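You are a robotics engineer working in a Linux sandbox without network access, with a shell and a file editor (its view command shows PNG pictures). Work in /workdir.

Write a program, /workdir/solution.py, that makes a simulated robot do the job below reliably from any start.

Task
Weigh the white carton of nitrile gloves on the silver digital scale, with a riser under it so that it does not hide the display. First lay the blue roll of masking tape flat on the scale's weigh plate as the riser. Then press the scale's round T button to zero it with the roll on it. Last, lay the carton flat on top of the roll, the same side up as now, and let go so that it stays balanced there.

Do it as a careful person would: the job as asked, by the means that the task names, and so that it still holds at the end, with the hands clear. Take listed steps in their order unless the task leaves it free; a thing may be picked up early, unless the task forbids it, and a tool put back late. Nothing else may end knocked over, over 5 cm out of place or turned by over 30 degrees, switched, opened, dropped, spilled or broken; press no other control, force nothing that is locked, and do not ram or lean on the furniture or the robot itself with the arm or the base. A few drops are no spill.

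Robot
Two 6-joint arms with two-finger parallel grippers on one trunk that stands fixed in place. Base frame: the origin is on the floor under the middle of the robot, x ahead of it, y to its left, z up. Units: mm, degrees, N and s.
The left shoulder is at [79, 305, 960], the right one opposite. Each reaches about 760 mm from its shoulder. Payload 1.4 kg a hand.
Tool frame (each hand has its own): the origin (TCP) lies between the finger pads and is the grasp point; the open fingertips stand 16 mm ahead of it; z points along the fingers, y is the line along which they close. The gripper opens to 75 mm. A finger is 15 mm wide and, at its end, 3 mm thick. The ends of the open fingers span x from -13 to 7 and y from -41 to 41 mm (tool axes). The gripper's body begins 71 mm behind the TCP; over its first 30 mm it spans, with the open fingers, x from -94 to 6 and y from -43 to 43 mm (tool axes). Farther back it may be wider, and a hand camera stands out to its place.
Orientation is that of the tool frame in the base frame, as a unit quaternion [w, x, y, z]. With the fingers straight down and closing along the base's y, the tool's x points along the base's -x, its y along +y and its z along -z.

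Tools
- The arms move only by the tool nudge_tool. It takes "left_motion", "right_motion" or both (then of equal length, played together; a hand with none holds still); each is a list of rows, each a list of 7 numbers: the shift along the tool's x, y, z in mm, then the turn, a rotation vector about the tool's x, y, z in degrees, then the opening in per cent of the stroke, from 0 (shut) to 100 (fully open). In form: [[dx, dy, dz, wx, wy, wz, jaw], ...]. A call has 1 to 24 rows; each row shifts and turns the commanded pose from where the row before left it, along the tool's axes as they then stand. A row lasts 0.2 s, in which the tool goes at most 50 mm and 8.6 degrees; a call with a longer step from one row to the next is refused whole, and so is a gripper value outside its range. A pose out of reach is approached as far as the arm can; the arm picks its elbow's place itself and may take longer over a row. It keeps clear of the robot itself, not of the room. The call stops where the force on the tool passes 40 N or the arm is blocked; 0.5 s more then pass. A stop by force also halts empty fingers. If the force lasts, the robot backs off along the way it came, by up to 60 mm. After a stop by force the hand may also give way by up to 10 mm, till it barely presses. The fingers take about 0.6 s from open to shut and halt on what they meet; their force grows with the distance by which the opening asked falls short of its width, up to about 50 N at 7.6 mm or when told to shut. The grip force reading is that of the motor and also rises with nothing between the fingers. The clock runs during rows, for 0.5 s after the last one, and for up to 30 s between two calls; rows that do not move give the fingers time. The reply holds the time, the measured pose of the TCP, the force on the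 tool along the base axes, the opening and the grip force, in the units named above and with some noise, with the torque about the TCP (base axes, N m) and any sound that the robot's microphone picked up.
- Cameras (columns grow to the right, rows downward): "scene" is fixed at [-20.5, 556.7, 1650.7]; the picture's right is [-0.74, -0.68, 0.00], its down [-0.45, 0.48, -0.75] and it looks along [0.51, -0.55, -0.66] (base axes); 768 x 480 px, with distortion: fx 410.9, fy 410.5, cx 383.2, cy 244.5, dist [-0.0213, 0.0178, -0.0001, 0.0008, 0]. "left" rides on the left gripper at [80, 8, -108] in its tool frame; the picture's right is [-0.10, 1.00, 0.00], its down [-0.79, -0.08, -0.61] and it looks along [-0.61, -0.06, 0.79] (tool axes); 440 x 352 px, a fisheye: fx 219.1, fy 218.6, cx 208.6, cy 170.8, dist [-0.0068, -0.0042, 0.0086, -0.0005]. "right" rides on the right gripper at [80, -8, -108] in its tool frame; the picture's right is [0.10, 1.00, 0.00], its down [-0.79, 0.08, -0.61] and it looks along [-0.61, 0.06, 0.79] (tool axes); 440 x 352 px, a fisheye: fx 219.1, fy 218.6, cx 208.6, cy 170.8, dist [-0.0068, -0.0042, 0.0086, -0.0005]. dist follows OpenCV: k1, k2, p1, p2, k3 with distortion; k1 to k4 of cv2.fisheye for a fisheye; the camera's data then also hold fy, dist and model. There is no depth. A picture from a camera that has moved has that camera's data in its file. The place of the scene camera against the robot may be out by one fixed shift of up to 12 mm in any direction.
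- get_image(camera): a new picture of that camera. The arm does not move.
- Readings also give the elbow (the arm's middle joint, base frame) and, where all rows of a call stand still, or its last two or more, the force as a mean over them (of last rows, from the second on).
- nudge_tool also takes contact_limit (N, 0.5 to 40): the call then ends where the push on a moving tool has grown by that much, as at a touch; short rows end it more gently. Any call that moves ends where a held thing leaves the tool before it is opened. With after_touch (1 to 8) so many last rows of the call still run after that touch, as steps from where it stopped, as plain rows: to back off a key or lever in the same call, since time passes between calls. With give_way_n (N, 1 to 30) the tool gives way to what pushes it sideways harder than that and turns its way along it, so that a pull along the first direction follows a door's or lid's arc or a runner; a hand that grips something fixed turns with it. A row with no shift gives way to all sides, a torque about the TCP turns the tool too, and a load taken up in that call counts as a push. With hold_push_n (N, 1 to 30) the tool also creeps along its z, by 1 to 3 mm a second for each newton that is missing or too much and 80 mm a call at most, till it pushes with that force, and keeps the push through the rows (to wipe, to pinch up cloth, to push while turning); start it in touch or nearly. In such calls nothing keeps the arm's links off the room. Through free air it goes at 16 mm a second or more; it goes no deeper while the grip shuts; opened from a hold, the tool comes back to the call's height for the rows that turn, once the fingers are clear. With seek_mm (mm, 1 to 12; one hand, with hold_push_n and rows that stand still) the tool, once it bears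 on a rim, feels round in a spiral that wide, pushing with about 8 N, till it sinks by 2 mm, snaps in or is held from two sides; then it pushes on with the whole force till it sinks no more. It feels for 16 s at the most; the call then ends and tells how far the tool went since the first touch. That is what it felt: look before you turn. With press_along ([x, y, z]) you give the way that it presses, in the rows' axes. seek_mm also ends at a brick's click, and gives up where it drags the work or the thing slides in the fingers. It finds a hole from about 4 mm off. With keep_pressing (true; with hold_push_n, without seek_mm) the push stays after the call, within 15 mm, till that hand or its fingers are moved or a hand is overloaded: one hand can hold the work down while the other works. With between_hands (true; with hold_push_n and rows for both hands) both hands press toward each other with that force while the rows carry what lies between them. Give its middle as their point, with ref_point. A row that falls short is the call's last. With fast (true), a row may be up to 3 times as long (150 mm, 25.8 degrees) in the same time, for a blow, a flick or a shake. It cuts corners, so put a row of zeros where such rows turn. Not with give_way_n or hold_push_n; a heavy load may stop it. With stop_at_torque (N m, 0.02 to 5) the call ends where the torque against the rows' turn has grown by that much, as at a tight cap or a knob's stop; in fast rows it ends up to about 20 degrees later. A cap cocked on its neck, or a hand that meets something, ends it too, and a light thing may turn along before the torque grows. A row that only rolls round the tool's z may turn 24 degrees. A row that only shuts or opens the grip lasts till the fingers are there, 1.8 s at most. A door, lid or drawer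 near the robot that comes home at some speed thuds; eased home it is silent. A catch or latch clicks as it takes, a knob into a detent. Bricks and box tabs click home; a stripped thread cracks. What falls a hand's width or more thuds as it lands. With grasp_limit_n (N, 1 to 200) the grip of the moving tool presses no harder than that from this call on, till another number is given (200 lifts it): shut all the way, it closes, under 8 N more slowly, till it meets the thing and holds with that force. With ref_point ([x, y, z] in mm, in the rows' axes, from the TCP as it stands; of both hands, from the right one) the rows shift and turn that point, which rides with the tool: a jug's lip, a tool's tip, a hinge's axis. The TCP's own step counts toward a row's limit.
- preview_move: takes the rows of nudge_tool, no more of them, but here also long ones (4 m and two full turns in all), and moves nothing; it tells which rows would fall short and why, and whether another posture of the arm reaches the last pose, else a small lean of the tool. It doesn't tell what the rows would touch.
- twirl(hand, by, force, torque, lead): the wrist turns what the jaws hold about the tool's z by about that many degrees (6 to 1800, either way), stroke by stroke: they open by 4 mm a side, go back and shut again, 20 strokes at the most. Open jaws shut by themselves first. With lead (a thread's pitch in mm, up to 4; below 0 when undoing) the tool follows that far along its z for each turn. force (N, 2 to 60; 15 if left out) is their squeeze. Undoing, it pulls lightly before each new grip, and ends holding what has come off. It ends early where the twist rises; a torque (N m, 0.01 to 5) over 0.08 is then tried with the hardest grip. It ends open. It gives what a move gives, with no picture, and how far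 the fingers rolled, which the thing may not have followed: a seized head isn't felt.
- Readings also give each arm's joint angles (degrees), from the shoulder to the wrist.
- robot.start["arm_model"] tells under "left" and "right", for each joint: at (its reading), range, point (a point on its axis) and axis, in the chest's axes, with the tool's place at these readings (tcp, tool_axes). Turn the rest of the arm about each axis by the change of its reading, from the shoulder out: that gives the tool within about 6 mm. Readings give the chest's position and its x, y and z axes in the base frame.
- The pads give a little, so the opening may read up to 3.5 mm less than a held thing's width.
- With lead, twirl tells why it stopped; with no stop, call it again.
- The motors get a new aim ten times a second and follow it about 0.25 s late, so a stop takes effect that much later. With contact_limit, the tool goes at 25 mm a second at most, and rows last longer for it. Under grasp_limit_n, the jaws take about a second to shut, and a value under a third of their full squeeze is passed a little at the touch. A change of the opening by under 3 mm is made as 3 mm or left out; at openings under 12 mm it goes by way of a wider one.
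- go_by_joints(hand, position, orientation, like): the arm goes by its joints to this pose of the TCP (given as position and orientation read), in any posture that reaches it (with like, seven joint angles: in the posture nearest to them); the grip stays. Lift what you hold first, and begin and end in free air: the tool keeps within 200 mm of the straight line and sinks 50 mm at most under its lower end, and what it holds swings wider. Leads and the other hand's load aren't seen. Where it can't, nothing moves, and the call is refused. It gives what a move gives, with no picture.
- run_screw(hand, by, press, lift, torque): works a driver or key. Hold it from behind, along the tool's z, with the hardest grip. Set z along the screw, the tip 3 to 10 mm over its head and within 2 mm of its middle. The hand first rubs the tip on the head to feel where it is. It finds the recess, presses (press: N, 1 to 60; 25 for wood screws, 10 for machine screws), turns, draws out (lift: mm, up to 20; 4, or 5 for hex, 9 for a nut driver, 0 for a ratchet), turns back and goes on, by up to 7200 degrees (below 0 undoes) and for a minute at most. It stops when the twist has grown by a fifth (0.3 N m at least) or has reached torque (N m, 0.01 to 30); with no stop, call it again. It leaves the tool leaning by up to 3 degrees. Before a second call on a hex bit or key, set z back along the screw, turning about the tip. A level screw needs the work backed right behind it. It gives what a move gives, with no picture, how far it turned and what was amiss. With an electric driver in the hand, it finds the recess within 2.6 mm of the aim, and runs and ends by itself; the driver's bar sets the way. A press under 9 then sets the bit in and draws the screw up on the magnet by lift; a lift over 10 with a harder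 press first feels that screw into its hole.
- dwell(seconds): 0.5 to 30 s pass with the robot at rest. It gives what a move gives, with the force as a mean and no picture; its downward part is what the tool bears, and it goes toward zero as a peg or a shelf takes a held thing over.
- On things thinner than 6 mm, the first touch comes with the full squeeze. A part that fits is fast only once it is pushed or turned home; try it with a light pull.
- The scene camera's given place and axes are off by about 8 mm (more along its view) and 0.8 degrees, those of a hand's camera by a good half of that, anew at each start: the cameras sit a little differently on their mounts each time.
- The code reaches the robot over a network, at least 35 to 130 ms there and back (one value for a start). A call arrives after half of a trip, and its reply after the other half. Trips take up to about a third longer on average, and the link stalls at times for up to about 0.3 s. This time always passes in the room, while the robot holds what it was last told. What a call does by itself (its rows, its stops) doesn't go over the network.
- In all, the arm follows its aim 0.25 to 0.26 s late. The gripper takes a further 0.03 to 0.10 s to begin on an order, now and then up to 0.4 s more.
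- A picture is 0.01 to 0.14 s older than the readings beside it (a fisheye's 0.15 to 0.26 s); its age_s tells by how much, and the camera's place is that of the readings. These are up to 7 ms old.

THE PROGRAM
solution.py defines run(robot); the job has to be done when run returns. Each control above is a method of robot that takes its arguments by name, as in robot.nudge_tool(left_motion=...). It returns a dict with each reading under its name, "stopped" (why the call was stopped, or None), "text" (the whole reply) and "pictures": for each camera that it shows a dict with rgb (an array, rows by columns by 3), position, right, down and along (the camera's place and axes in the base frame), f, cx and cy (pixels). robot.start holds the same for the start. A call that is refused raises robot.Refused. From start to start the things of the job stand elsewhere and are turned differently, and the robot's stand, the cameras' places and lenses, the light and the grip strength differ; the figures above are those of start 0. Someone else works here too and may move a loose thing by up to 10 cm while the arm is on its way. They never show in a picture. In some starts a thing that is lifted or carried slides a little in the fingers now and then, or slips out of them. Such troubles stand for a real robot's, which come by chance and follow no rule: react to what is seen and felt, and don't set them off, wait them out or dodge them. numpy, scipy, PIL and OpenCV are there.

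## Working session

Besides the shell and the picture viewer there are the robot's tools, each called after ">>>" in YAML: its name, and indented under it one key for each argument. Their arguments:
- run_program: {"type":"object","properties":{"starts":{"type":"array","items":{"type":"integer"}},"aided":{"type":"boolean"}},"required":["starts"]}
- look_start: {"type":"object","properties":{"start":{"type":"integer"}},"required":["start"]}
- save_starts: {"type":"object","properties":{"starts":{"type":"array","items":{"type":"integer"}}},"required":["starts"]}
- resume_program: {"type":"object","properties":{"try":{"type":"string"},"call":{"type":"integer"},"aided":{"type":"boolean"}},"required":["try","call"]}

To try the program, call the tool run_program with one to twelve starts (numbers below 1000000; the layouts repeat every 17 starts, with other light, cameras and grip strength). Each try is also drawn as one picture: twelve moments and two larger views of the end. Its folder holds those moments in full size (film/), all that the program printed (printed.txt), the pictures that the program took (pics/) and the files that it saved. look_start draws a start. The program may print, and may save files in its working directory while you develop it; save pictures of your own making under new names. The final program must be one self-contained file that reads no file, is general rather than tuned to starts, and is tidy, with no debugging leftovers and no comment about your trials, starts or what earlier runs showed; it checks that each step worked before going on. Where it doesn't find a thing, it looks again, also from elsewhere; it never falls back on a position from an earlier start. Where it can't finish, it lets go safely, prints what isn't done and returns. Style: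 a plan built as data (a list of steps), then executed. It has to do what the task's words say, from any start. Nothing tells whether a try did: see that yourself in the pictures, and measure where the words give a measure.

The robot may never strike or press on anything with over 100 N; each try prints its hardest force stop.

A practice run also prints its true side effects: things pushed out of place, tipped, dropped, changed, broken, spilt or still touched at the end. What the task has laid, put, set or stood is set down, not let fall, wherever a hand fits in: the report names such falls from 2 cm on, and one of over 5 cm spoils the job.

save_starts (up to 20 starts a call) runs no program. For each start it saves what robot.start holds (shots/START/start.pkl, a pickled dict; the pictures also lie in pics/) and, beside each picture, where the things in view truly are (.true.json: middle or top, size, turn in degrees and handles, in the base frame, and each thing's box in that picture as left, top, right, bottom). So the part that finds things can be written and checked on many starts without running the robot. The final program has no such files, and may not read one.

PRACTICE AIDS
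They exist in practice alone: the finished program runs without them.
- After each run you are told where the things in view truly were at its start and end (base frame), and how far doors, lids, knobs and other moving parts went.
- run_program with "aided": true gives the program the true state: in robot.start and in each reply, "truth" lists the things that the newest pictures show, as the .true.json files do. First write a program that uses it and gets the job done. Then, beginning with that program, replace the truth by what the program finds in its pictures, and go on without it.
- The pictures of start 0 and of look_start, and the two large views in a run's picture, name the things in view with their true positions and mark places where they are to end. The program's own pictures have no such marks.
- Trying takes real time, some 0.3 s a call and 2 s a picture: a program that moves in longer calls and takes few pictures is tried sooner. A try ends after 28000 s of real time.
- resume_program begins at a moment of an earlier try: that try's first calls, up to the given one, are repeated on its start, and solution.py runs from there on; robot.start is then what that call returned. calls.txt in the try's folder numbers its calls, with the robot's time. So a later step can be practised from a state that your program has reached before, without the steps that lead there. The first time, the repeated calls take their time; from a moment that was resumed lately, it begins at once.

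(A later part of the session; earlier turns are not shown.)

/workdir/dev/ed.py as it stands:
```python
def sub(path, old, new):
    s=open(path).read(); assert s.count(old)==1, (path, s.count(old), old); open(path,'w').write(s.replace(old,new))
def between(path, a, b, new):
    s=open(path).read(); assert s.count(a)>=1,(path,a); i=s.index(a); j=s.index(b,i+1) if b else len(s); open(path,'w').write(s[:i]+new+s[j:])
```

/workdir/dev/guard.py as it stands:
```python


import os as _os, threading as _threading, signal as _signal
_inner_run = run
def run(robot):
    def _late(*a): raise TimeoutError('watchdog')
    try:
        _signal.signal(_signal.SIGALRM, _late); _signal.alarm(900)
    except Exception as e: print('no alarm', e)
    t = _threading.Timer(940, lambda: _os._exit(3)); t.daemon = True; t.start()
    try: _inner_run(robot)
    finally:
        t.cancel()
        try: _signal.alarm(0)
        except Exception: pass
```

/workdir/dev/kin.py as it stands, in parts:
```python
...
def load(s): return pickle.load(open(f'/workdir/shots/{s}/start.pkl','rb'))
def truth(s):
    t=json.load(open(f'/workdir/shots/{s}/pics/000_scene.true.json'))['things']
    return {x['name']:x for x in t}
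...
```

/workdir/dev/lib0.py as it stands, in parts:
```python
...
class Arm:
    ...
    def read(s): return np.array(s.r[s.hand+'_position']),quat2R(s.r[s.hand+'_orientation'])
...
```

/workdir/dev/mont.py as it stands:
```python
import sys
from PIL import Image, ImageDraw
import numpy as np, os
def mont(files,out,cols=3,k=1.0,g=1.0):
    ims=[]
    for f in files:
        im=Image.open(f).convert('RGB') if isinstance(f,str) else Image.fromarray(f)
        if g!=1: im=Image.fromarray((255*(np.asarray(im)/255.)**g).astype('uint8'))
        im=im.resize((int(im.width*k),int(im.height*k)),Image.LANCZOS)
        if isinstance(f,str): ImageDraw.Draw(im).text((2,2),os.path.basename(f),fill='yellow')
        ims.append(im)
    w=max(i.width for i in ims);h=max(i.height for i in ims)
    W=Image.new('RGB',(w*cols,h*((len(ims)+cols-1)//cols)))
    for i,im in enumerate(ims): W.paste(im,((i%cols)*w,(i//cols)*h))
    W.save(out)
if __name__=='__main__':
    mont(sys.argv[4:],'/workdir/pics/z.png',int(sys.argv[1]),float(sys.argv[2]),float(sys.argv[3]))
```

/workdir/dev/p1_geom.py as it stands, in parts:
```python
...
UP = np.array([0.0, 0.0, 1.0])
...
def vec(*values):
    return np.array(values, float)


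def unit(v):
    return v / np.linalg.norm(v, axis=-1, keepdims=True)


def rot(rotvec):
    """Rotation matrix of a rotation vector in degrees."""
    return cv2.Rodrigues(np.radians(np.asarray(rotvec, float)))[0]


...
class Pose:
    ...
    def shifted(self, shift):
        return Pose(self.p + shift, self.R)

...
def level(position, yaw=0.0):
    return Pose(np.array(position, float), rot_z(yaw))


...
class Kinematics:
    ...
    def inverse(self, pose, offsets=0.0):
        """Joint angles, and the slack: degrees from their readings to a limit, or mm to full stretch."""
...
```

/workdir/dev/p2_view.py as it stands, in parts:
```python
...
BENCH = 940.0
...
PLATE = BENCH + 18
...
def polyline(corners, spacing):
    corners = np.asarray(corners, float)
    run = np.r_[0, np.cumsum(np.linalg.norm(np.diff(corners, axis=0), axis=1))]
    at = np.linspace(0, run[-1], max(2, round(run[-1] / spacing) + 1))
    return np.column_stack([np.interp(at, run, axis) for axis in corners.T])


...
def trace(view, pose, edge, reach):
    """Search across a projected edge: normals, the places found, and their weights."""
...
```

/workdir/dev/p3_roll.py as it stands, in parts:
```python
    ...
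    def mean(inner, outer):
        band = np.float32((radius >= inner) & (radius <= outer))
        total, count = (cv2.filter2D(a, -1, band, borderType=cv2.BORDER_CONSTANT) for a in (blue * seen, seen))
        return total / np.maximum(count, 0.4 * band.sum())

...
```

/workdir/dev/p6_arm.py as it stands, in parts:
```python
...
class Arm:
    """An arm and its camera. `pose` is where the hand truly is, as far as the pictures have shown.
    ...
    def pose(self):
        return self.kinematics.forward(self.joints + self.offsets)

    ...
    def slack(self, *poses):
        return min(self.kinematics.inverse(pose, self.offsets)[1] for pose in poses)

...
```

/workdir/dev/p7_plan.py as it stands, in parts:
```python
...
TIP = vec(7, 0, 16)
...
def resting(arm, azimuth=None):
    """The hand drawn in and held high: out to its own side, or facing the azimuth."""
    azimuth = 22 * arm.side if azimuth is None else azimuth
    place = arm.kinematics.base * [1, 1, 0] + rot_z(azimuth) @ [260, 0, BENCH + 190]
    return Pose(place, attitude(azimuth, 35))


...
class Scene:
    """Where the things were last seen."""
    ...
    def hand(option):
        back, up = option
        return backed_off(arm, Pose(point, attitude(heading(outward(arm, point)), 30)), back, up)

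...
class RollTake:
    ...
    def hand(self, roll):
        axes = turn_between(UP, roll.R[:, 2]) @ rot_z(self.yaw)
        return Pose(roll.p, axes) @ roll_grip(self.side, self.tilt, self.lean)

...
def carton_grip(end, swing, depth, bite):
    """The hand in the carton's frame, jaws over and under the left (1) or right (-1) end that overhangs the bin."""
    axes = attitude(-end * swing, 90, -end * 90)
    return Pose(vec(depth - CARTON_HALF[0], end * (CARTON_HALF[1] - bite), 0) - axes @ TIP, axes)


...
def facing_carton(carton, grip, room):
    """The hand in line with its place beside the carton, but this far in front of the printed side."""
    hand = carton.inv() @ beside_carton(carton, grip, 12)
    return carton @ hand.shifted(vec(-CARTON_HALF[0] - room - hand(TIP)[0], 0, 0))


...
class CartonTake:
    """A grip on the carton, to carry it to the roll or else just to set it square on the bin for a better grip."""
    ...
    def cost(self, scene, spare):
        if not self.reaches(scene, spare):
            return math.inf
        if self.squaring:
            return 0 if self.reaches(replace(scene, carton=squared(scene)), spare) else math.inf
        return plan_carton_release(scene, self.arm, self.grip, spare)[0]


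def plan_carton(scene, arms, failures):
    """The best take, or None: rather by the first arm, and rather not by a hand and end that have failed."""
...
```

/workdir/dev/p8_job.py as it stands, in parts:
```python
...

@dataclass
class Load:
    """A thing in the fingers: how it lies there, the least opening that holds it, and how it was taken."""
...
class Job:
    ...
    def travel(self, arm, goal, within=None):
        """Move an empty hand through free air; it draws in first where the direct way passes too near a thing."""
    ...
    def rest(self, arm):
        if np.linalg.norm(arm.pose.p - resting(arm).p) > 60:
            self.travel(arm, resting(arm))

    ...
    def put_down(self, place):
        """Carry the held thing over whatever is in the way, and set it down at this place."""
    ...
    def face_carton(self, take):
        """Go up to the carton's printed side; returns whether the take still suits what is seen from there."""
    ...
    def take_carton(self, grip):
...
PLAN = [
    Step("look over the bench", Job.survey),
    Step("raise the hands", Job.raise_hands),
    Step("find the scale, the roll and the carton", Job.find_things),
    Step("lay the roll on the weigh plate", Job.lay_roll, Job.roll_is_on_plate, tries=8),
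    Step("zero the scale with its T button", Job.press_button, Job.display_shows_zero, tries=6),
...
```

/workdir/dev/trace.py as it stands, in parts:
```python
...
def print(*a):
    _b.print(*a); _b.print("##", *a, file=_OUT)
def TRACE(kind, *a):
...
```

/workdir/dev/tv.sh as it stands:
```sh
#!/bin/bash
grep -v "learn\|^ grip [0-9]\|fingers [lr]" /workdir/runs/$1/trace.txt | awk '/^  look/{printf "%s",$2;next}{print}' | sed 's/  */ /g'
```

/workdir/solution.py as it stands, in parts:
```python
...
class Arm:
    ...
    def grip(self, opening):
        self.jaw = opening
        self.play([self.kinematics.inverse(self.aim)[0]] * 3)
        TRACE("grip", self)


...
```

>>> run_program:
  starts: [19,27,28,29,30,32]

```text
start 19: the program ran to its end; ended at 155 s after 107 calls; force stops 0; side effects: none; picture: runs/022_start19/film.png
truly, at the start (base frame, mm): masking tape middle [572.0, 141.0, 952.0], turned -157.0 degrees; digital scale pan top [588.0, -40.0, 958.0], turned -90.0 degrees; digital scale tare button middle [484.0, -95.0, 959.0], slid to -0.0 (shut 0.0, open 2.0); box of nitrile gloves middle [590.0, -270.0, 1098.0], turned -90.0 degrees; bolt middle [502.0, -303.0, 953.0], turned 75.0 degrees; bolt middle [497.0, -238.0, 953.0], turned -109.0 degrees; bolt middle [516.0, -241.0, 960.0], turned -96.0 degrees; bolt middle [528.0, -237.0, 953.0], turned -94.0 degrees; bolt middle [538.0, -238.0, 960.0], turned -97.0 degrees; bolt middle [560.0, -237.0, 953.0], turned -70.0 degrees; bolt middle [575.0, -236.0, 956.0], turned -89.0 degrees; parts bin middle [590.0, -270.0, 1002.0], turned -90.0 degrees; bolt middle [589.0, -237.0, 953.0], turned -105.0 degrees; bolt middle [599.0, -239.0, 959.0], turned -112.0 degrees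; digital scale middle [570.0, -40.0, 949.0], turned -90.0 degrees; raw timing cover middle [228.0, -784.0, 735.0], turned -93.0 degrees
truly, at the end (base frame, mm): masking tape middle [586.0, -43.0, 970.0], turned -172.0 degrees; digital scale pan top [588.0, -40.0, 958.0], turned -90.0 degrees; digital scale tare button middle [484.0, -95.0, 959.0], slid to -0.0 (shut 0.0, open 2.0); box of nitrile gloves middle [585.0, -40.0, 1016.0], turned -91.0 degrees; bolt middle [502.0, -303.0, 953.0], turned 75.0 degrees; bolt middle [497.0, -238.0, 953.0], turned -109.0 degrees; bolt middle [515.0, -241.0, 959.0], turned -96.0 degrees; bolt middle [572.0, -305.0, 958.0], turned 86.0 degrees; bolt middle [528.0, -237.0, 953.0], turned -95.0 degrees; bolt middle [538.0, -239.0, 960.0], turned -97.0 degrees; bolt middle [592.0, -303.0, 953.0], turned 86.0 degrees; parts bin middle [590.0, -270.0, 1002.0], turned -90.0 degrees; bolt middle [560.0, -237.0, 953.0], turned -70.0 degrees; bolt middle [606.0, -302.0, 953.0], turned 97.0 degrees; bolt middle [575.0, -237.0, 956.0], turned -89.0 degrees; bolt middle [589.0, -237.0, 953.0], turned -104.0 degrees
truly, parts that move: digital scale tare button slides from 0 (shut) to 2 (open) mm: -0 at the start, -0 to 2 on the way, -0 at the end
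Done: the carton lies on the roll on the zeroed scale.

start 27: the program ran to its end; ended at 171 s after 101 calls; force stops 0; side effects: none; picture: runs/022_start27/film.png
truly, at the start (base frame, mm): masking tape middle [555.0, 234.0, 952.0], turned 140.0 degrees; digital scale pan top [538.0, -22.0, 958.0], turned -90.0 degrees; digital scale tare button middle [434.0, -77.0, 959.0], slid to -0.0 (shut 0.0, open 2.0); box of nitrile gloves middle [540.0, -320.0, 1098.0], turned -90.0 degrees; parts bin middle [540.0, -320.0, 1002.0], turned -90.0 degrees; digital scale middle [520.0, -22.0, 949.0], turned -90.0 degrees
truly, at the end (base frame, mm): masking tape middle [539.0, -20.0, 970.0], turned 125.0 degrees; digital scale pan top [538.0, -22.0, 958.0], turned -90.0 degrees; digital scale tare button middle [434.0, -77.0, 959.0], slid to -0.0 (shut 0.0, open 2.0); box of nitrile gloves middle [535.0, -18.0, 1016.0], turned -88.0 degrees; bolt middle [466.0, -353.0, 958.0], turned 82.0 degrees; bolt middle [487.0, -349.0, 961.0], turned 78.0 degrees; bolt middle [479.0, -353.0, 953.0], turned 95.0 degrees; bolt middle [488.0, -288.0, 960.0], turned -97.0 degrees; bolt middle [512.0, -352.0, 953.0], turned 66.0 degrees; bolt middle [522.0, -355.0, 958.0], turned 86.0 degrees; bolt middle [510.0, -287.0, 953.0], turned -70.0 degrees; parts bin middle [540.0, -320.0, 1002.0], turned -90.0 degrees; bolt middle [542.0, -353.0, 953.0], turned 86.0 degrees; bolt middle [525.0, -286.0, 956.0], turned -89.0 degrees; bolt middle [556.0, -352.0, 953.0], turned 97.0 degrees; bolt middle [539.0, -287.0, 953.0], turned -105.0 degrees
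truly, parts that move: digital scale tare button slides from 0 (shut) to 2 (open) mm: -0 at the start, -0 to 2 on the way, -0 at the end
Done: the carton lies on the roll on the zeroed scale.

start 28: the program ran to its end; ended at 155 s after 106 calls; force stops 0; side effects: none; picture: runs/022_start28/film.png
truly, at the start (base frame, mm): masking tape middle [577.0, 254.0, 952.0], turned -157.0 degrees; digital scale pan top [588.0, -10.0, 958.0], turned -90.0 degrees; digital scale tare button middle [484.0, -65.0, 959.0], slid to -0.0 (shut 0.0, open 2.0); box of nitrile gloves middle [690.0, -270.0, 1098.0], turned -90.0 degrees; bolt middle [616.0, -303.0, 958.0], turned 82.0 degrees; bolt middle [629.0, -303.0, 953.0], turned 95.0 degrees; bolt middle [637.0, -299.0, 961.0], turned 78.0 degrees; bolt middle [672.0, -305.0, 958.0], turned 86.0 degrees; bolt middle [692.0, -303.0, 953.0], turned 86.0 degrees; digital scale middle [570.0, -10.0, 949.0], turned -90.0 degrees; parts bin middle [690.0, -270.0, 1002.0], turned -90.0 degrees
truly, at the end (base frame, mm): masking tape middle [587.0, -9.0, 970.0], turned -171.0 degrees; digital scale pan top [588.0, -10.0, 958.0], turned -90.0 degrees; digital scale tare button middle [484.0, -65.0, 959.0], slid to -0.0 (shut 0.0, open 2.0); box of nitrile gloves middle [586.0, -12.0, 1016.0], turned -91.0 degrees; bolt middle [616.0, -303.0, 958.0], turned 82.0 degrees; bolt middle [629.0, -303.0, 953.0], turned 95.0 degrees; bolt middle [637.0, -299.0, 961.0], turned 78.0 degrees; bolt middle [672.0, -305.0, 958.0], turned 86.0 degrees; bolt middle [692.0, -303.0, 953.0], turned 86.0 degrees; parts bin middle [690.0, -270.0, 1002.0], turned -90.0 degrees; bolt middle [706.0, -302.0, 953.0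], turned 97.0 degrees
truly, parts that move: digital scale tare button slides from 0 (shut) to 2 (open) mm: -0 at the start, -0 to 2 on the way, -0 at the end
Done: the carton lies on the roll on the zeroed scale.

start 29: the program ran to its end; ended at 138 s after 102 calls; force stops 0; side effects: none; picture: runs/022_start29/film.png
truly, at the start (base frame, mm): masking tape middle [582.0, 263.0, 952.0], turned -57.0 degrees; digital scale pan top [538.0, 72.0, 958.0], turned -90.0 degrees; digital scale tare button middle [434.0, 17.0, 959.0], slid to -0.0 (shut 0.0, open 2.0); box of nitrile gloves middle [540.0, -220.0, 1098.0], turned -90.0 degrees; bolt middle [466.0, -253.0, 958.0], turned 82.0 degrees; digital scale middle [520.0, 72.0, 949.0], turned -90.0 degrees; bolt middle [487.0, -249.0, 961.0], turned 78.0 degrees; bolt middle [512.0, -252.0, 953.0], turned 66.0 degrees; bolt middle [522.0, -255.0, 958.0], turned 86.0 degrees; bolt middle [466.0, -191.0, 960.0], turned -96.0 degrees; bolt middle [542.0, -253.0, 953.0], turned 86.0 degrees; bolt middle [478.0, -187.0, 953.0], turned -94.0 degrees; bolt middle [488.0, -188.0, 960.0], turned -97.0 degrees; parts bin middle [540.0, -220.0, 1002.0], turned -90.0 degrees; bolt middle [510.0, -187.0, 953.0], turned -70.0 degrees; bolt middle [525.0, -186.0, 956.0], turned -89.0 degrees
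truly, at the end (base frame, mm): masking tape middle [540.0, 74.0, 970.0], turned -77.0 degrees; digital scale pan top [538.0, 72.0, 958.0], turned -90.0 degrees; digital scale tare button middle [434.0, 17.0, 959.0], slid to -0.0 (shut 0.0, open 2.0); box of nitrile gloves middle [538.0, 75.0, 1016.0], turned -86.0 degrees; bolt middle [512.0, -252.0, 953.0], turned 66.0 degrees; bolt middle [522.0, -255.0, 958.0], turned 86.0 degrees; bolt middle [488.0, -188.0, 960.0], turned -97.0 degrees; parts bin middle [540.0, -220.0, 1002.0], turned -90.0 degrees; bolt middle [510.0, -187.0, 953.0], turned -70.0 degrees; bolt middle [525.0, -186.0, 956.0], turned -89.0 degrees; bolt middle [539.0, -187.0, 953.0], turned -105.0 degrees; bolt middle [549.0, -189.0, 959.0], turned -112.0 degrees; bolt middle [604.0, -253.0, 953.0], turned 79.0 degrees; bolt middle [572.0, -187.0, 953.0], turned -86.0 degrees; bolt middle [628.0, -253.0, 953.0], turned 94.0 degrees; bolt middle [597.0, -188.0, 953.0], turned -110.0 degrees
truly, parts that move: digital scale tare button slides from 0 (shut) to 2 (open) mm: -0 at the start, -0 to 2 on the way, -0 at the end
Done: the carton lies on the roll on the zeroed scale.

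start 30: the program ran to its end; ended at 146 s after 102 calls; force stops 0; side effects: none; picture: runs/022_start30/film.png
truly, at the start (base frame, mm): masking tape middle [595.0, 299.0, 952.0], turned -57.0 degrees; digital scale pan top [610.0, 90.0, 958.0], turned -90.0 degrees; digital scale tare button middle [506.0, 35.0, 959.0], slid to -0.0 (shut 0.0, open 2.0); box of nitrile gloves middle [690.0, -170.0, 1098.0], turned -90.0 degrees; bolt middle [616.0, -203.0, 958.0], turned 82.0 degrees; bolt middle [616.0, -141.0, 960.0], turned -96.0 degrees; digital scale middle [592.0, 90.0, 949.0], turned -90.0 degrees; bolt middle [628.0, -137.0, 953.0], turned -94.0 degrees; bolt middle [638.0, -138.0, 960.0], turned -97.0 degrees; bolt middle [660.0, -137.0, 953.0], turned -70.0 degrees; bolt middle [675.0, -136.0, 956.0], turned -89.0 degrees; raw timing cover middle [328.0, -684.0, 735.0], turned -93.0 degrees; parts bin middle [690.0, -170.0, 1002.0], turned -90.0 degrees; bolt middle [689.0, -137.0, 953.0], turned -105.0 degrees; bolt middle [699.0, -139.0, 959.0], turned -112.0 degrees
truly, at the end (base frame, mm): masking tape middle [606.0, 87.0, 970.0], turned -70.0 degrees; digital scale pan top [610.0, 90.0, 958.0], turned -90.0 degrees; digital scale tare button middle [506.0, 35.0, 959.0], slid to -0.0 (shut 0.0, open 2.0); box of nitrile gloves middle [605.0, 91.0, 1016.0], turned -89.0 degrees; bolt middle [616.0, -203.0, 958.0], turned 82.0 degrees; bolt middle [615.0, -141.0, 959.0], turned -96.0 degrees
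truly, parts that move: digital scale tare button slides from 0 (shut) to 2 (open) mm: -0 at the start, -0 to 2 on the way, -0 at the end
Done: the carton lies on the roll on the zeroed scale.

start 32: the program ran to its end; ended at 179 s after 119 calls; force stops 0; side effects: none; picture: runs/022_start32/film.png
truly, at the start (base frame, mm): masking tape middle [506.0, 216.0, 952.0], turned -128.0 degrees; digital scale pan top [551.0, -10.0, 958.0], turned -90.0 degrees; digital scale tare button middle [447.0, -65.0, 959.0], slid to -0.0 (shut 0.0, open 2.0); box of nitrile gloves middle [640.0, -270.0, 1098.0], turned -90.0 degrees; bolt middle [566.0, -303.0, 958.0], turned 82.0 degrees; bolt middle [566.0, -241.0, 960.0], turned -96.0 degrees; bolt middle [579.0, -303.0, 953.0], turned 95.0 degrees; bolt middle [578.0, -237.0, 953.0], turned -94.0 degrees; bolt middle [587.0, -299.0, 961.0], turned 78.0 degrees; bolt middle [588.0, -238.0, 960.0], turned -97.0 degrees; bolt middle [612.0, -302.0, 953.0], turned 66.0 degrees; bolt middle [610.0, -237.0, 953.0], turned -70.0 degrees; bolt middle [622.0, -305.0, 958.0], turned 86.0 degrees; bolt middle [625.0, -236.0, 956.0], turned -89.0 degrees; bolt middle [642.0, -303.0, 953.0], turned 86.0 degrees; bolt middle [639.0, -237.0, 953.0], turned -105.0 degrees
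truly, at the end (base frame, mm): masking tape middle [549.0, -11.0, 970.0], turned -148.0 degrees; digital scale tare button middle [447.0, -65.0, 959.0], slid to -0.0 (shut 0.0, open 2.0); box of nitrile gloves middle [552.0, -12.0, 1016.0], turned -98.0 degrees; bolt middle [566.0, -303.0, 958.0], turned 82.0 degrees; bolt middle [579.0, -303.0, 953.0], turned 95.0 degrees; bolt middle [587.0, -299.0, 961.0], turned 78.0 degrees; bolt middle [565.0, -241.0, 959.0], turned -96.0 degrees; bolt middle [612.0, -302.0, 953.0], turned 66.0 degrees; bolt middle [578.0, -237.0, 953.0], turned -94.0 degrees; bolt middle [588.0, -238.0, 960.0], turned -97.0 degrees; bolt middle [622.0, -305.0, 958.0], turned 86.0 degrees; bolt middle [610.0, -237.0, 953.0], turned -70.0 degrees; bolt middle [642.0, -303.0, 953.0], turned 86.0 degrees; parts bin middle [640.0, -270.0, 1002.0], turned -90.0 degrees; bolt middle [625.0, -236.0, 956.0], turned -89.0 degrees; bolt middle [656.0, -302.0, 953.0], turned 97.0 degrees
truly, parts that move: digital scale tare button slides from 0 (shut) to 2 (open) mm: -0 at the start, -0 to 2 on the way, -0 at the end
Done: the carton lies on the roll on the zeroed scale.
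```

```bash
cd /workdir/dev; cat > ev.py <<'E'
"""summary of notable things in traces"""
import sys,glob,re,numpy as np
for d in sorted(glob.glob(f'/workdir/runs/{sys.argv[1]}*')):
    out=[];last={};step=''
    for l in open(d+'/trace.txt'):
        n=[float(x) for x in re.findall(r'-?\d+\.?\d*',l)]
        if l.startswith('STEP'): step=l.split()[3] if len(l.split())>3 else ''
        if l.startswith('##') and 'Done' not in l and 'not worked' not in l: out.append(l[3:].strip()[16:130])
        if 'NONE' in l: out.append(l.strip().replace('found ','no ').replace(' NONE','')+'@'+step)
        m=re.match(r'\s+found (\w+) \[',l)
        if m:
            p=np.array(n[:2]);k=m[1]
            if k in last and np.linalg.norm(p-last[k])>30: out.append(f'{k} jump {(p-last[k]).round()}')
            last[k]=p
        m=re.match(r'\s+held (\w+) \[',l)
        if m:
            last.pop(m[1],None)
            if np.linalg.norm(n[3:6])>6 or np.linalg.norm(n[6:9])>4: out.append(f'{m[1]} slid {n[3:6]} {n[6:9]} q{n[9]}')
        if 'shift' in l[:10] and (np.linalg.norm(n[:2])>3 or abs(n[3])>2) : out.append(l.strip())
        if 'grip plan' in l: out.append(re.sub(r"array|[(),']|\.(?=[ \]])",'',l.strip()[10:]).replace('  ',' '))
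        if 'width' in l: out.append('w'+str([round(x) for x in n if x!=64])+l.split(']')[-1].strip())
        m=re.match(r' t(\d+) \w \[.*?\] err \[(.*?)\]',l)
        if m and 'click' not in l:
            e=np.array(m[2].split(),float)
            if np.linalg.norm(e)>12: out.append(f't{m[1]} err {e}')
        if 'SHORT' in l or 'thud' in l: out.append(l.strip()[:120])
    o=[x for i,x in enumerate(out) if i==0 or x!=out[i-1]]
    print(d.split('/')[-1],' | '.join(o))
E
python3 ev.py 022; python3 ev.py 021 | cut -c1-700
```

```text
022_start19 roll jump [30. -5.] | no roll@roll | w[29, 30]click | left [14. 84. 0] -20 False
022_start27 no scale@roll | w[28, 29]click | no carton@carton | left [14. 84. 0] -20 False | no carton@carton
022_start28 roll slid [2.2, -1.7, 0.1] [-3.4, -4.9, 0.0] q0.85 | w[31, 31]click | right [14. 84. 0] -5 False
022_start29 no scale@roll | w[29, 28]click | left [14. 84. 0] -20 False
022_start30 w[29, 29]click | left [ 4. 84. 0] -20 False
022_start32 w[29, 29]click | left [-16. 84.  0] -20 False | carton jump [33.  0.] | right [ 14. -84.  0] 15 False | right [ 14. -84.  0] 20 False | carton jump [-34.  -1.]
021_start25 w[28, 29]click | left [2.46 96.61 0]
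021_start26 t38 err [ 37.4 160.5   1.8] | lay the roll on the weigh plate: the left arm was stopped (stopped in row 8 (left hand): the held thing left the t | roll jump [ 98. -22.] | roll slid [2.5, 1.3, -12.6] [9.0, 2.1, 0.0] q0.95 | w[30, 31]click | right [-9.64 94.4 0]
021_start27 no scale@scale | scale jump [ 21. -77.] | no scale@scale | zero the scale with its T button: the scale does not show from nearby. | no scale@scale | scale jump [-87. 488.] | no scale@scale | scale jump [  69. -411.] | no scale@scale | zero the scale with its T button: the button was not in sight. | no scale@scale | zero the scale with its T button: the button was not in sight. | no scale@scale | zero the scale with its T button: the button was not in sight. | no scale@scale | zero the scale with its T button: the button was not in sight. | no scale@scale | zero the scale with its T button: the button was not in sight. | he scale with its T button; lay the carton on the roll; take
021_start28 roll slid [1.4, -1.1, 0.3] [-2.4, -3.3, 0.0] q0.84 | w[31, 31]click | right [-11.33 91.87 0] | lay the carton on the roll: the right hand cannot bring the carton to the roll. | shift [-0.76 -6.68 0] -1.33 | right [2.46 -96.61 0] | shift [-0.67 -6.87 0] -1.45 | shift [-0.79 -6.57 0] -1.26 | t206 err [-9.6 -2.1 81.4] | t210 err [-12.7   0.1  98.3] | t214 err [-13.   -1.6  97.9] | t218 err [-13.4  -1.9  98.1] | t222 err [-12.8   0.6  97.6] | t230 err [-15.7   2.2 100.5] | t238 err [ 11.7   1.6 -89.3] | no carton@carton | shift [-179.99 411.41 -107] -42.9 | no carton@carton | shift [-180 411.42 -107] -42.89 | lay the carton on the roll: the carton or the roll is out of reach. | no ca
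021_start31 held w 17.6@roll | t51 err [ 1.9 -2.2 14.7] | roll jump [-82. -89.] | w[29, 29]click | right [-9.64 94.4 0]
021_start33 roll jump [36. -8.] | held w 19.2@roll | w[29, 29]click | right [-10.54 -93.17 0]
```

```bash
cd /workdir/dev; ./tv.sh 022_start27 | grep -B3 -A3 "carton NONE" | cut -c1-140; ls ../runs/022_start27/pics | grep scene.png;  ./tv.sh 022_start32 | sed -n '/STEP lay the carton/,$p' | cut -c1-140
```

```text
 print [0.7 0.5]
 print [0.65 0.54]
 print [0.6 0.28]
 found carton NONE
 print [0.7 0.52]
 print [0.66 0.59]
 print [0.64 0.29]
 found carton NONE
 print [0.7 0.56]
 print [0.62 0.61]
 print [0.6 0.29]
 found carton NONE
 grip plan ('left', array([14., 84., 0.]), -20, False)
 t92 l [276 155 1130] err [-1 1.7 1.5] [-0.2 -0.1 0.3] sl14 w75.1 
 t99 l [359 -185 1098] err [1.8 -0.8 0.2] [0.2 0.1 -0.1] sl28 w75.1 
 print [0.7 0.5]
 print [0.61 0.27]
 print [0.52 0.28]
 found carton NONE
 print [0.69 0.53]
 print [0.64 0.28]
 print [0.54 0.32]
 found carton NONE
 print [0.7 0.56]
 print [0.6 0.29]
 print [0.56 0.34]
 found carton NONE
#17 found carton [552.4 -322 1113.2] [-2.8 0.6 1.4] q0.97
 t109 l [434 -196 1099] err [1.3 0.7 2.4] [0.1 0.2 0.1] sl27 w75.1 
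 print [0.7 0.5]
 print [0.57 0.26]
 print [0.51 0.48]
 found carton NONE
 print [0.7 0.53]
 print [0.67 0.45]
 print [0.64 0.28]
 found carton NONE
 print [0.7 0.56]
 print [0.67 0.49]
 print [0.59 0.29]
 found carton NONE
#18 found carton [547.2 -324.6 1096.5] [-0.1 0.6 0.8] q0.98
 t117 l [432 -195 1098] err [0.8 0.4 -1.7] [-0.1 0.2 0.1] sl27 w75.1 
 t119 l [514 -184 1098] err [-0.7 0.4 0.4] [0.1 -0.3 0.1] sl27 w75.1 
000_scene.png
001_scene.png
065_scene.png
072_scene.png
076_scene.png
STEP lay the carton on the roll real 119
 found carton [641.8 -266.3 1112.5] [-0.4 -0.5 -0.3] q0.93
 shift [0.03 0.06 0] 0.05
 grip plan ('left', array([-16., 84., 0.]), -20, False)
 t93 l [491 -127 1098] err [1.4 -0.6 3] [-0 -0.1 -0.2] sl26 w75.1 
 found carton [642.8 -265.7 1111.4] [-0.3 -0.5 -0.2] q0.93
 shift [0.07 0.14 0] 0.13
#16 found carton [676.1 -265.6 1104.3] [-0.9 0.6 1.9] q0.99
 grip plan ('right', array([ 14., -84., 0.]), 15, False)
 t102 l [301 397 1130] err [0.4 0.6 7] [0.7 -1.6 0] sl12 w75.1 
 t107 r [440 -73 1091] err [-0.1 -0.2 -0.1] [-0.1 -0.2 0.3] sl11 w75.1 
#17 scale score 0.4
 found scale [551.2 -17.9 942.3] [0.2 2.5 -3.8] q0.74
 found roll [563 -17.9 956.5] [0.5 -0.9 -0] q0.95
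 offset [-1 -0.45 -0.66]
 grip plan ('right', array([ 14., -84., 0.]), 20, False)
 t113 r [314 -358 1130] err [1.3 1.5 1] [0.2 -0.5 0.1] sl13 w75.1 
 t120 r [515 -403 1099] err [1.1 -0.2 -0.9] [0 0.1 -0.2] sl27 w75.1 
 found carton [641.6 -266.5 1112.7] [-0.4 -0.5 -0.3] q0.93
 shift [0.04 0.04 0] 0.05
#18 found carton [667.8 -274.2 1109.6] [3.3 2.5 -2.4] q0.98
 t124 r [546 -396 1099] err [1.1 -0.5 1.7] [-0.3 -0.3 -0] sl24 w75.1 
 found carton [642 -266.3 1112.3] [-0.4 -0.5 -0.3] q0.93
 shift [0.05 0.07 0] 0.06
#19 found carton [659.7 -263.5 1097.5] [0.2 1.4 0.1] q0.99
 t127 r [546 -395 1098] err [-1 1.2 -0.6] [-0.2 0 0.3] sl24 w75.1 
 t129 r [629 -405 1098] err [-0.8 -0.9 1.8] [-0.1 -0.1 0] sl24 w75.1 
 t131 r [634 -398 1098] err [-0.3 -0 -0.1] [-0 -0 0.1] sl24 w75.1 
#20 found carton [655.8 -261.6 1099.6] [-0.1 0.5 0.8] q0.98
 miss [2.05 -1.55 -1.75]
 t132 r [639 -388 1098] err [0 -0.8 -0.1] [0.2 0.1 -0.2] sl24 w75.1 
#21 found carton [656.7 -263.2 1098.4] [-0 0.4 0.5] q0.98
 miss [0.56 0.25 -0.5]
 t134 r [649 -374 1098] err [-0 0.4 1] [0.1 -0.3 0.1] sl24 w75.1 
#22 found carton [657.3 -263.9 1097.8] [0.1 0.4 -0.3] q0.98
 miss [0.94 1.07 1.49]
 t136 r [658 -360 1098] err [0.5 -0.6 -0.8] [0 0.1 -0.1] sl24 w75.1 
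#23 found carton [657 -264.3 1097.9] [-0.1 0.2 -0.7] q0.98
 miss [1.46 -0.23 -0.72]
#24 held carton [657.6 -263.6 1096.1] moved [0.5 0.8 -1.2] [-0.4 1 0.2] q0.97 w 64.1
 t140 r [659 -360 1097] err [0.4 1.3 1.2] [0.2 -0 0.1] sl24 w64.1 
 t144 r [658 -361 1158] err [1.8 -1.4 -2.9] [0.5 0.3 -0.2] sl23 w64.1 
#25 held carton [659.1 -265.7 1155.9] moved [-0.1 0 -0.1] [-0 0.1 0] q0.97 w 64.1
 t149 r [466 -76 1158] err [-2.1 2.4 6.6] [0.5 -1 0.7] sl24 w64.1 
#26 held carton [466.8 23 1165.2] moved [-0.1 0.2 -0.3] [0 0.3 0.1] q0.97 w 64.1
 found roll [570.5 -8.5 955.6] [0.6 -2 -0] q0.90
 t152 r [558 -104 1158] err [0.8 -4.4 -3.1] [-0.2 0.4 -0.7] sl24 w64.1 
 t156 r [558 -104 1045] err [-0.3 -0.3 -2.6] [-0.2 0.5 -0.1] sl24 w64.1 
#27 held carton [571 -8.1 1041.9] moved [-0.1 0.1 -0] [-0 0 0.1] q0.97 w 64.1
 t159 r [558 -104 1027] err [0 0.8 1.1] [0 -0.2 0] sl24 w64.1 
 t163 r [558 -104 1012] err [-0.5 0.9 2.9] [0.6 -0.4 0.1] sl24 w64.1 
 t165 r [558 -103 1015] err [0 0 0] [0 0 0] sl23 w64.1 relax 
 t169 r [526 -137 1014] err [0.6 -0 -1.9] [-0.1 0.2 -0.1] sl19 w75.1 
 t171 r [409 -117 1010] err [1.2 -0.1 1.1] [0.5 0.1 0] sl11 w75.1 
#28 found carton [576 -6.6 1013.4] [0.4 2 -8.6] q0.99
 offset [4.73 1.31 59.31]
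STEP take the hands clear real 261
 t179 r [301 -397 1130] err [0.8 -0.8 0.5] [0 -0.5 -0.2] sl12 w75.1 
## Done: the carton lies on the roll on the zeroed scale.
```

```bash
cd /workdir/dev; python3 - <<'E'
from PIL import Image
import numpy as np
from mont import mont
ims=[np.array(Image.open(f'/workdir/runs/022_start27/pics/{n}_scene.png').convert('RGB').crop((340,60,620,260)).resize((700,500),Image.LANCZOS)) for n in('001','065','076')]
mont(ims,'/workdir/pics/z.png',3)
E
```

```text
(no output)
```

View /workdir/pics/z.png

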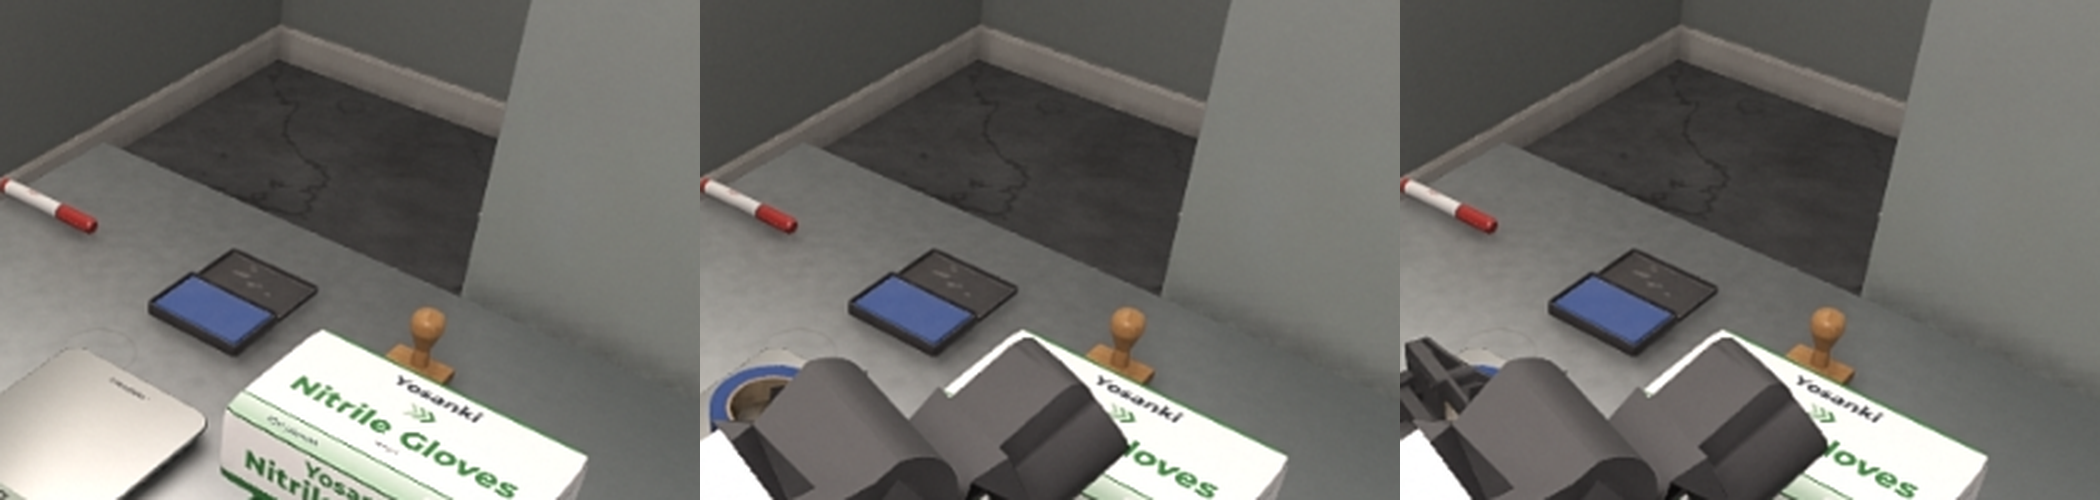

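```bash
cd /workdir/dev; cat > oc.py <<'E'
from vt import *
class R: pass
def chain(arm,pose):
    k=arm.kinematics;j=k.inverse(pose)[0];P=level([0,0,0]);pts=[]
    for point,axis,angle in zip(k.points,k.axes,j-k.rest):
        pts.append(P(point));t=rot(axis*angle);P=P@Pose(point-t@point,t)
    return np.array(pts[1:5]+[pose(k.wrist),pose([-44,0,-75])])
def hidden(eye,pts,targets,r=50):
    line=polyline(pts,10);d=unit(targets-eye);rel=line-eye
    t=np.clip(rel@d.T,0,np.linalg.norm(targets-eye,axis=1));dist=np.linalg.norm(rel[:,None]-t[...,None]*d,axis=2)
    return dist.min(0)<r
seen=set()
for s in range(57):
    r=R();r.start=load(s);arms=[Arm(r,h,dict(r.start)) for h in('left','right')]
    T=truth(s);c=vec(*T['box of nitrile gloves']['centre']);b=T['digital scale tare button']['centre']
    scale=level([b[0]+104,b[1]+55,PLATE]);sc=Scene(level(scale.p),scale,level(c),level([c[0],c[1],BENCH+62.5]));k=plan_carton(sc,arms,[]) if s<17 else K[s%17]
    if s==0:K={}
    if s<17:K[s]=k
    eye=vec(*r.start['pictures']['scene']['position']);tg=c+np.array([[0,y,33] for y in range(-85,86,10)])
    w=[a for a in arms if a.hand==k.arm.hand][0];o=[a for a in arms if a is not w][0]
    f=lambda a,p:hidden(eye,chain(a,p),tg)
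    print(s,eye.round(),w.hand[0],'idle %.1f'%f(o,resting(o)).mean(),'idle45 %.1f'%f(o,resting(o,45*o.side)).mean(),'idle0 %.1f'%f(o,resting(o,0)).mean(),'work %.1f %.1f'%(f(w,facing_carton(sc.carton,k.grip,90)).mean(),f(w,facing_carton(sc.carton,k.grip,40)).mean()),'wrest %.1f'%f(w,resting(w)).mean())
print(chain(arms[1],resting(arms[1])).round())
E
timeout 250 python3 oc.py
```

```text
0 [ -20.  557. 1651.] l idle 0.0 idle45 0.0 idle0 0.0 work 0.0 0.0 wrest 0.0
1 [ 176. -528. 1811.] l idle 0.0 idle45 0.0 idle0 0.0 work 0.0 0.0 wrest 0.0
2 [ -95. -665. 2030.] l idle 0.0 idle45 0.0 idle0 0.0 work 0.0 0.0 wrest 0.0
3 [ -30.  372. 1806.] l idle 0.0 idle45 0.0 idle0 0.0 work 0.0 0.0 wrest 0.0
4 [  53. -462. 1838.] l idle 0.0 idle45 0.0 idle0 0.0 work 0.0 0.0 wrest 0.0
5 [-134.  532. 2099.] l idle 0.0 idle45 0.0 idle0 0.0 work 0.0 0.0 wrest 0.0
6 [-528.  765. 2239.] l idle 0.0 idle45 0.0 idle0 0.0 work 0.0 0.0 wrest 0.0
7 [ -43. -897. 1846.] l idle 0.0 idle45 0.0 idle0 0.0 work 0.0 0.0 wrest 0.0
8 [ -97. -569. 2135.] l idle 0.0 idle45 0.0 idle0 0.0 work 0.0 0.0 wrest 0.0
9 [-146. -679. 2010.] r idle 0.0 idle45 0.0 idle0 0.0 work 0.0 0.0 wrest 0.0
10 [  90. -716. 1633.] l idle 0.0 idle45 0.0 idle0 0.0 work 0.0 0.0 wrest 0.0
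11 [  51. -534. 1674.] r idle 0.0 idle45 0.0 idle0 0.0 work 0.0 0.0 wrest 0.0
12 [  85. -682. 1691.] l idle 0.0 idle45 0.0 idle0 0.0 work 0.0 0.0 wrest 0.0
13 [ 277. -461. 1818.] l idle 0.0 idle45 0.0 idle0 0.0 work 0.0 0.0 wrest 0.0
14 [ 214. -836. 1599.] r idle 0.0 idle45 0.0 idle0 0.0 work 0.0 0.0 wrest 0.0
15 [  76.  454. 1726.] l idle 0.0 idle45 0.0 idle0 0.0 work 0.0 0.0 wrest 0.0
16 [   2. -613. 1555.] r idle 0.0 idle45 0.0 idle0 0.0 work 0.0 0.0 wrest 0.0
17 [  83. -513. 1765.] l idle 0.0 idle45 0.0 idle0 0.0 work 0.0 0.0 wrest 0.0
18 [-263.  633. 2015.] l idle 0.0 idle45 0.0 idle0 0.0 work 0.0 0.0 wrest 0.0
19 [ 208. -740. 1574.] l idle 0.0 idle45 0.0 idle0 0.0 work 0.0 0.0 wrest 0.0
20 [ -12.  488. 1746.] l idle 0.0 idle45 0.0 idle0 0.0 work 0.0 0.0 wrest 0.0
21 [ -96. -660. 2091.] l idle 0.0 idle45 0.0 idle0 0.0 work 0.0 0.0 wrest 0.0
22 [  18.  460. 1772.] l idle 0.0 idle45 0.0 idle0 0.0 work 0.0 0.0 wrest 0.0
23 [ -36.  934. 1885.] l idle 0.0 idle45 0.0 idle0 0.0 work 0.0 0.0 wrest 0.0
24 [ -53. -519. 1675.] l idle 0.0 idle45 0.0 idle0 0.0 work 0.0 0.0 wrest 0.0
25 [-240. -665. 1990.] l idle 0.0 idle45 0.0 idle0 0.0 work 0.0 0.0 wrest 0.0
26 [ -33. -498. 1720.] r idle 0.0 idle45 0.0 idle0 0.0 work 0.0 0.0 wrest 0.0
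27 [ -62. -568. 1680.] l idle 0.4 idle45 0.0 idle0 0.0 work 0.0 0.0 wrest 0.0
28 [ 177.  499. 1741.] r idle 0.0 idle45 0.0 idle0 0.0 work 0.0 0.0 wrest 0.0
29 [-127. -709. 2054.] l idle 0.0 idle45 0.0 idle0 0.0 work 0.0 0.0 wrest 0.0
30 [ 133. -583. 1634.] l idle 0.0 idle45 0.0 idle0 0.0 work 0.0 0.0 wrest 0.0
31 [ 210. -597. 1838.] r idle 0.0 idle45 0.0 idle0 0.0 work 0.0 0.0 wrest 0.0
32 [ -77. -690. 2000.] l idle 0.0 idle45 0.0 idle0 0.0 work 0.0 0.0 wrest 0.0
33 [ 112. -658. 2114.] r idle 0.0 idle45 0.0 idle0 0.0 work 0.0 0.0 wrest 0.0
34 [ 196. -540. 1798.] l idle 0.0 idle45 0.0 idle0 0.0 work 0.0 0.0 wrest 0.0
35 [ -10.  585. 1731.] l idle 0.0 idle45 0.0 idle0 0.0 work 0.0 0.0 wrest 0.0
36 [  30. -485. 1754.] l idle 0.0 idle45 0.0 idle0 0.0 work 0.0 0.0 wrest 0.0
37 [ -54.  409. 1769.] l idle 0.0 idle45 0.0 idle0 0.0 work 0.0 0.0 wrest 0.0
38 [-161. -623. 2074.] l idle 0.0 idle45 0.0 idle0 0.0 work 0.0 0.0 wrest 0.0
39 [  30.  373. 1833.] l idle 0.0 idle45 0.0 idle0 0.0 work 0.0 0.0 wrest 0.0
40 [-158.  899. 1826.] l idle 0.0 idle45 0.0 idle0 0.0 work 0.0 0.0 wrest 0.0
41 [ 236. -724. 1608.] l idle 0.0 idle45 0.0 idle0 0.0 work 0.0 0.0 wrest 0.0
42 [ -32. -658. 1605.] l idle 0.4 idle45 0.0 idle0 0.0 work 0.0 0.0 wrest 0.0
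43 [  79.  604. 1571.] r idle 0.0 idle45 0.0 idle0 0.0 work 0.0 0.0 wrest 0.0
44 [  50. -584. 1751.] l idle 0.0 idle45 0.0 idle0 0.0 work 0.0 0.0 wrest 0.0
45 [ 192. -576. 1726.] r idle 0.0 idle45 0.0 idle0 0.0 work 0.0 0.0 wrest 0.0
46 [ -97. -785. 2013.] l idle 0.0 idle45 0.0 idle0 0.0 work 0.0 0.0 wrest 0.0
47 [ 317. -526. 1778.] l idle 0.0 idle45 0.0 idle0 0.0 work 0.0 0.0 wrest 0.0
48 [ 122. -741. 1656.] r idle 0.0 idle45 0.0 idle0 0.0 work 0.0 0.0 wrest 0.0
49 [  84. -925. 1867.] l idle 0.0 idle45 0.0 idle0 0.0 work 0.0 0.0 wrest 0.0
50 [  -27. -1266.  2056.] r idle 0.0 idle45 0.0 idle0 0.0 work 0.0 0.0 wrest 0.0
51 [  97.  628. 1662.] l idle 0.0 idle45 0.0 idle0 0.0 work 0.0 0.0 wrest 0.0
52 [   7.  707. 1613.] l idle 0.0 idle45 0.0 idle0 0.0 work 0.0 0.0 wrest 0.0
53 [ 202. -565. 1778.] l idle 0.0 idle45 0.0 idle0 0.0 work 0.0 0.0 wrest 0.0
54 [-1.000e+00  6.270e+02  2.126e+03] l idle 0.0 idle45 0.0 idle0 0.0 work 0.0 0.0 wrest 0.0
55 [  76. -652. 1705.] l idle 0.0 idle45 0.0 idle0 0.0 work 0.0 0.0 wrest 0.0
56 [-1.000e+00  5.230e+02  1.709e+03] l idle 0.0 idle45 0.0 idle0 0.0 work 0.0 0.0 wrest 0.0
[[  79. -308.  960.]
 [  11. -280. 1214.]
 [ 207. -359. 1352.]
 [ 276. -387. 1314.]
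 [ 246. -375. 1291.]
 [ 295. -395. 1217.]]
```

```bash
cd /workdir/dev; python3 - <<'E'
exec(open('oc.py').read().split('seen=set()')[0])
res={}
for s in range(57):
    r=R();r.start=load(s);arms=[Arm(r,h,dict(r.start)) for h in('left','right')]
    c=vec(*truth(s)['box of nitrile gloves']['centre']);eye=vec(*r.start['pictures']['scene']['position']);tg=c+np.array([[0,y,33] for y in range(-85,86,10)])
    for az in (22,30):
      for dz in (0,-60,-100):
        for a in arms:
            p=resting(a,az*a.side).shifted(dz*UP)
            res.setdefault((az,dz),[]).append((hidden(eye,chain(a,p),tg,75).mean(),a.slack(p)))
for k,v in res.items(): v=np.array(v);print(k,(v[:,0]>0).sum(),v[:,0].max().round(1),v[:,1].min().round())
E
```

```text
(22, 0) 6 0.9 13.0
(22, -60) 1 0.2 26.0
(22, -100) 0 0.0 35.0
(30, 0) 4 0.9 13.0
(30, -60) 0 0.0 26.0
(30, -100) 0 0.0 35.0
```

```bash
cd /workdir/dev; python3 - <<'E'
from ed import *
sub('p7_plan.py','''@dataclass
class Scene:''','''def parked(arm):
    """Where an idle hand waits: low enough to leave the fixed camera's sight free."""
    return resting(arm).shifted(-100 * UP)


@dataclass
class Scene:''')
sub('p8_job.py','''        if np.linalg.norm(arm.pose.p - resting(arm).p) > 60:
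            self.travel(arm, resting(arm))''','''        if np.linalg.norm(arm.pose.p - parked(arm).p) > 60:
            self.travel(arm, parked(arm))''')
E
cat > skew.py <<'E'


_lay = Job.lay_carton
def _skew_first(self):
    """Test rig: lay the carton askew on the bin first, as someone else might."""
    global squared
    if not hasattr(self, "skewed"):
        self.skewed = True
        rng = np.random.default_rng(int(abs(self.robot.start["left_position"][0] * 1000)))
        keep, take = squared, None
        want_square = rng.random() < 0.35
        for n in range(60):
            offset = level([rng.uniform(-45, 45), rng.uniform(-22, 22), 0], rng.uniform(-30, 30))
            squared = lambda scene: keep(scene) @ offset
            takes = (CartonTake(arm, carton_grip(end, swing, depth, 24), True) for depth in (75, 65, 55) for swing in (20, 10, 30) for arm in self.arms for end in (1, -1))
            take = next((t for t in takes if t.cost(self.scene, 14) == 0), None)
            if not take: continue
            target, mine, squared = squared(self.scene), squared, keep
            after = plan_carton(replace(self.scene, carton=target), self.arms, [])
            squared = mine
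            if after and (after.squaring or (n > 30 or not want_square) and (after.grip(TIP)[0] < -10 or abs(after.grip(TIP)[1]) > 85)): break
        print("RIG", offset.p.round(), round(offset.yaw), take and take.arm.hand)
        try:
            if take and self.face_carton(take):
                self.take_carton(take.grip)
                self.put_down(squared(self.scene))
        finally:
            squared = keep
    _lay(self)
PLAN[5].act = _skew_first
E
cat > build.sh <<'E'
#!/bin/bash
# dev build (default), skew test rig, or final build
cd /workdir/dev
if [ "$1" = final ]; then cat p[0-8]_*.py | grep -v 'TRACE(' > ../solution.py
elif [ -n "$1" ]; then cat p[0-8]_*.py $1.py trace.py guard.py > ../solution.py
else cat p[0-8]_*.py trace.py guard.py > ../solution.py; fi
python3 -m py_compile ../solution.py && wc -l ../solution.py
E
./build.sh skew; timeout 250 python3 mock.py 1 | tail -1
```

```text
1805 ../solution.py
MOCK done 1 280 calls 32.5s
```

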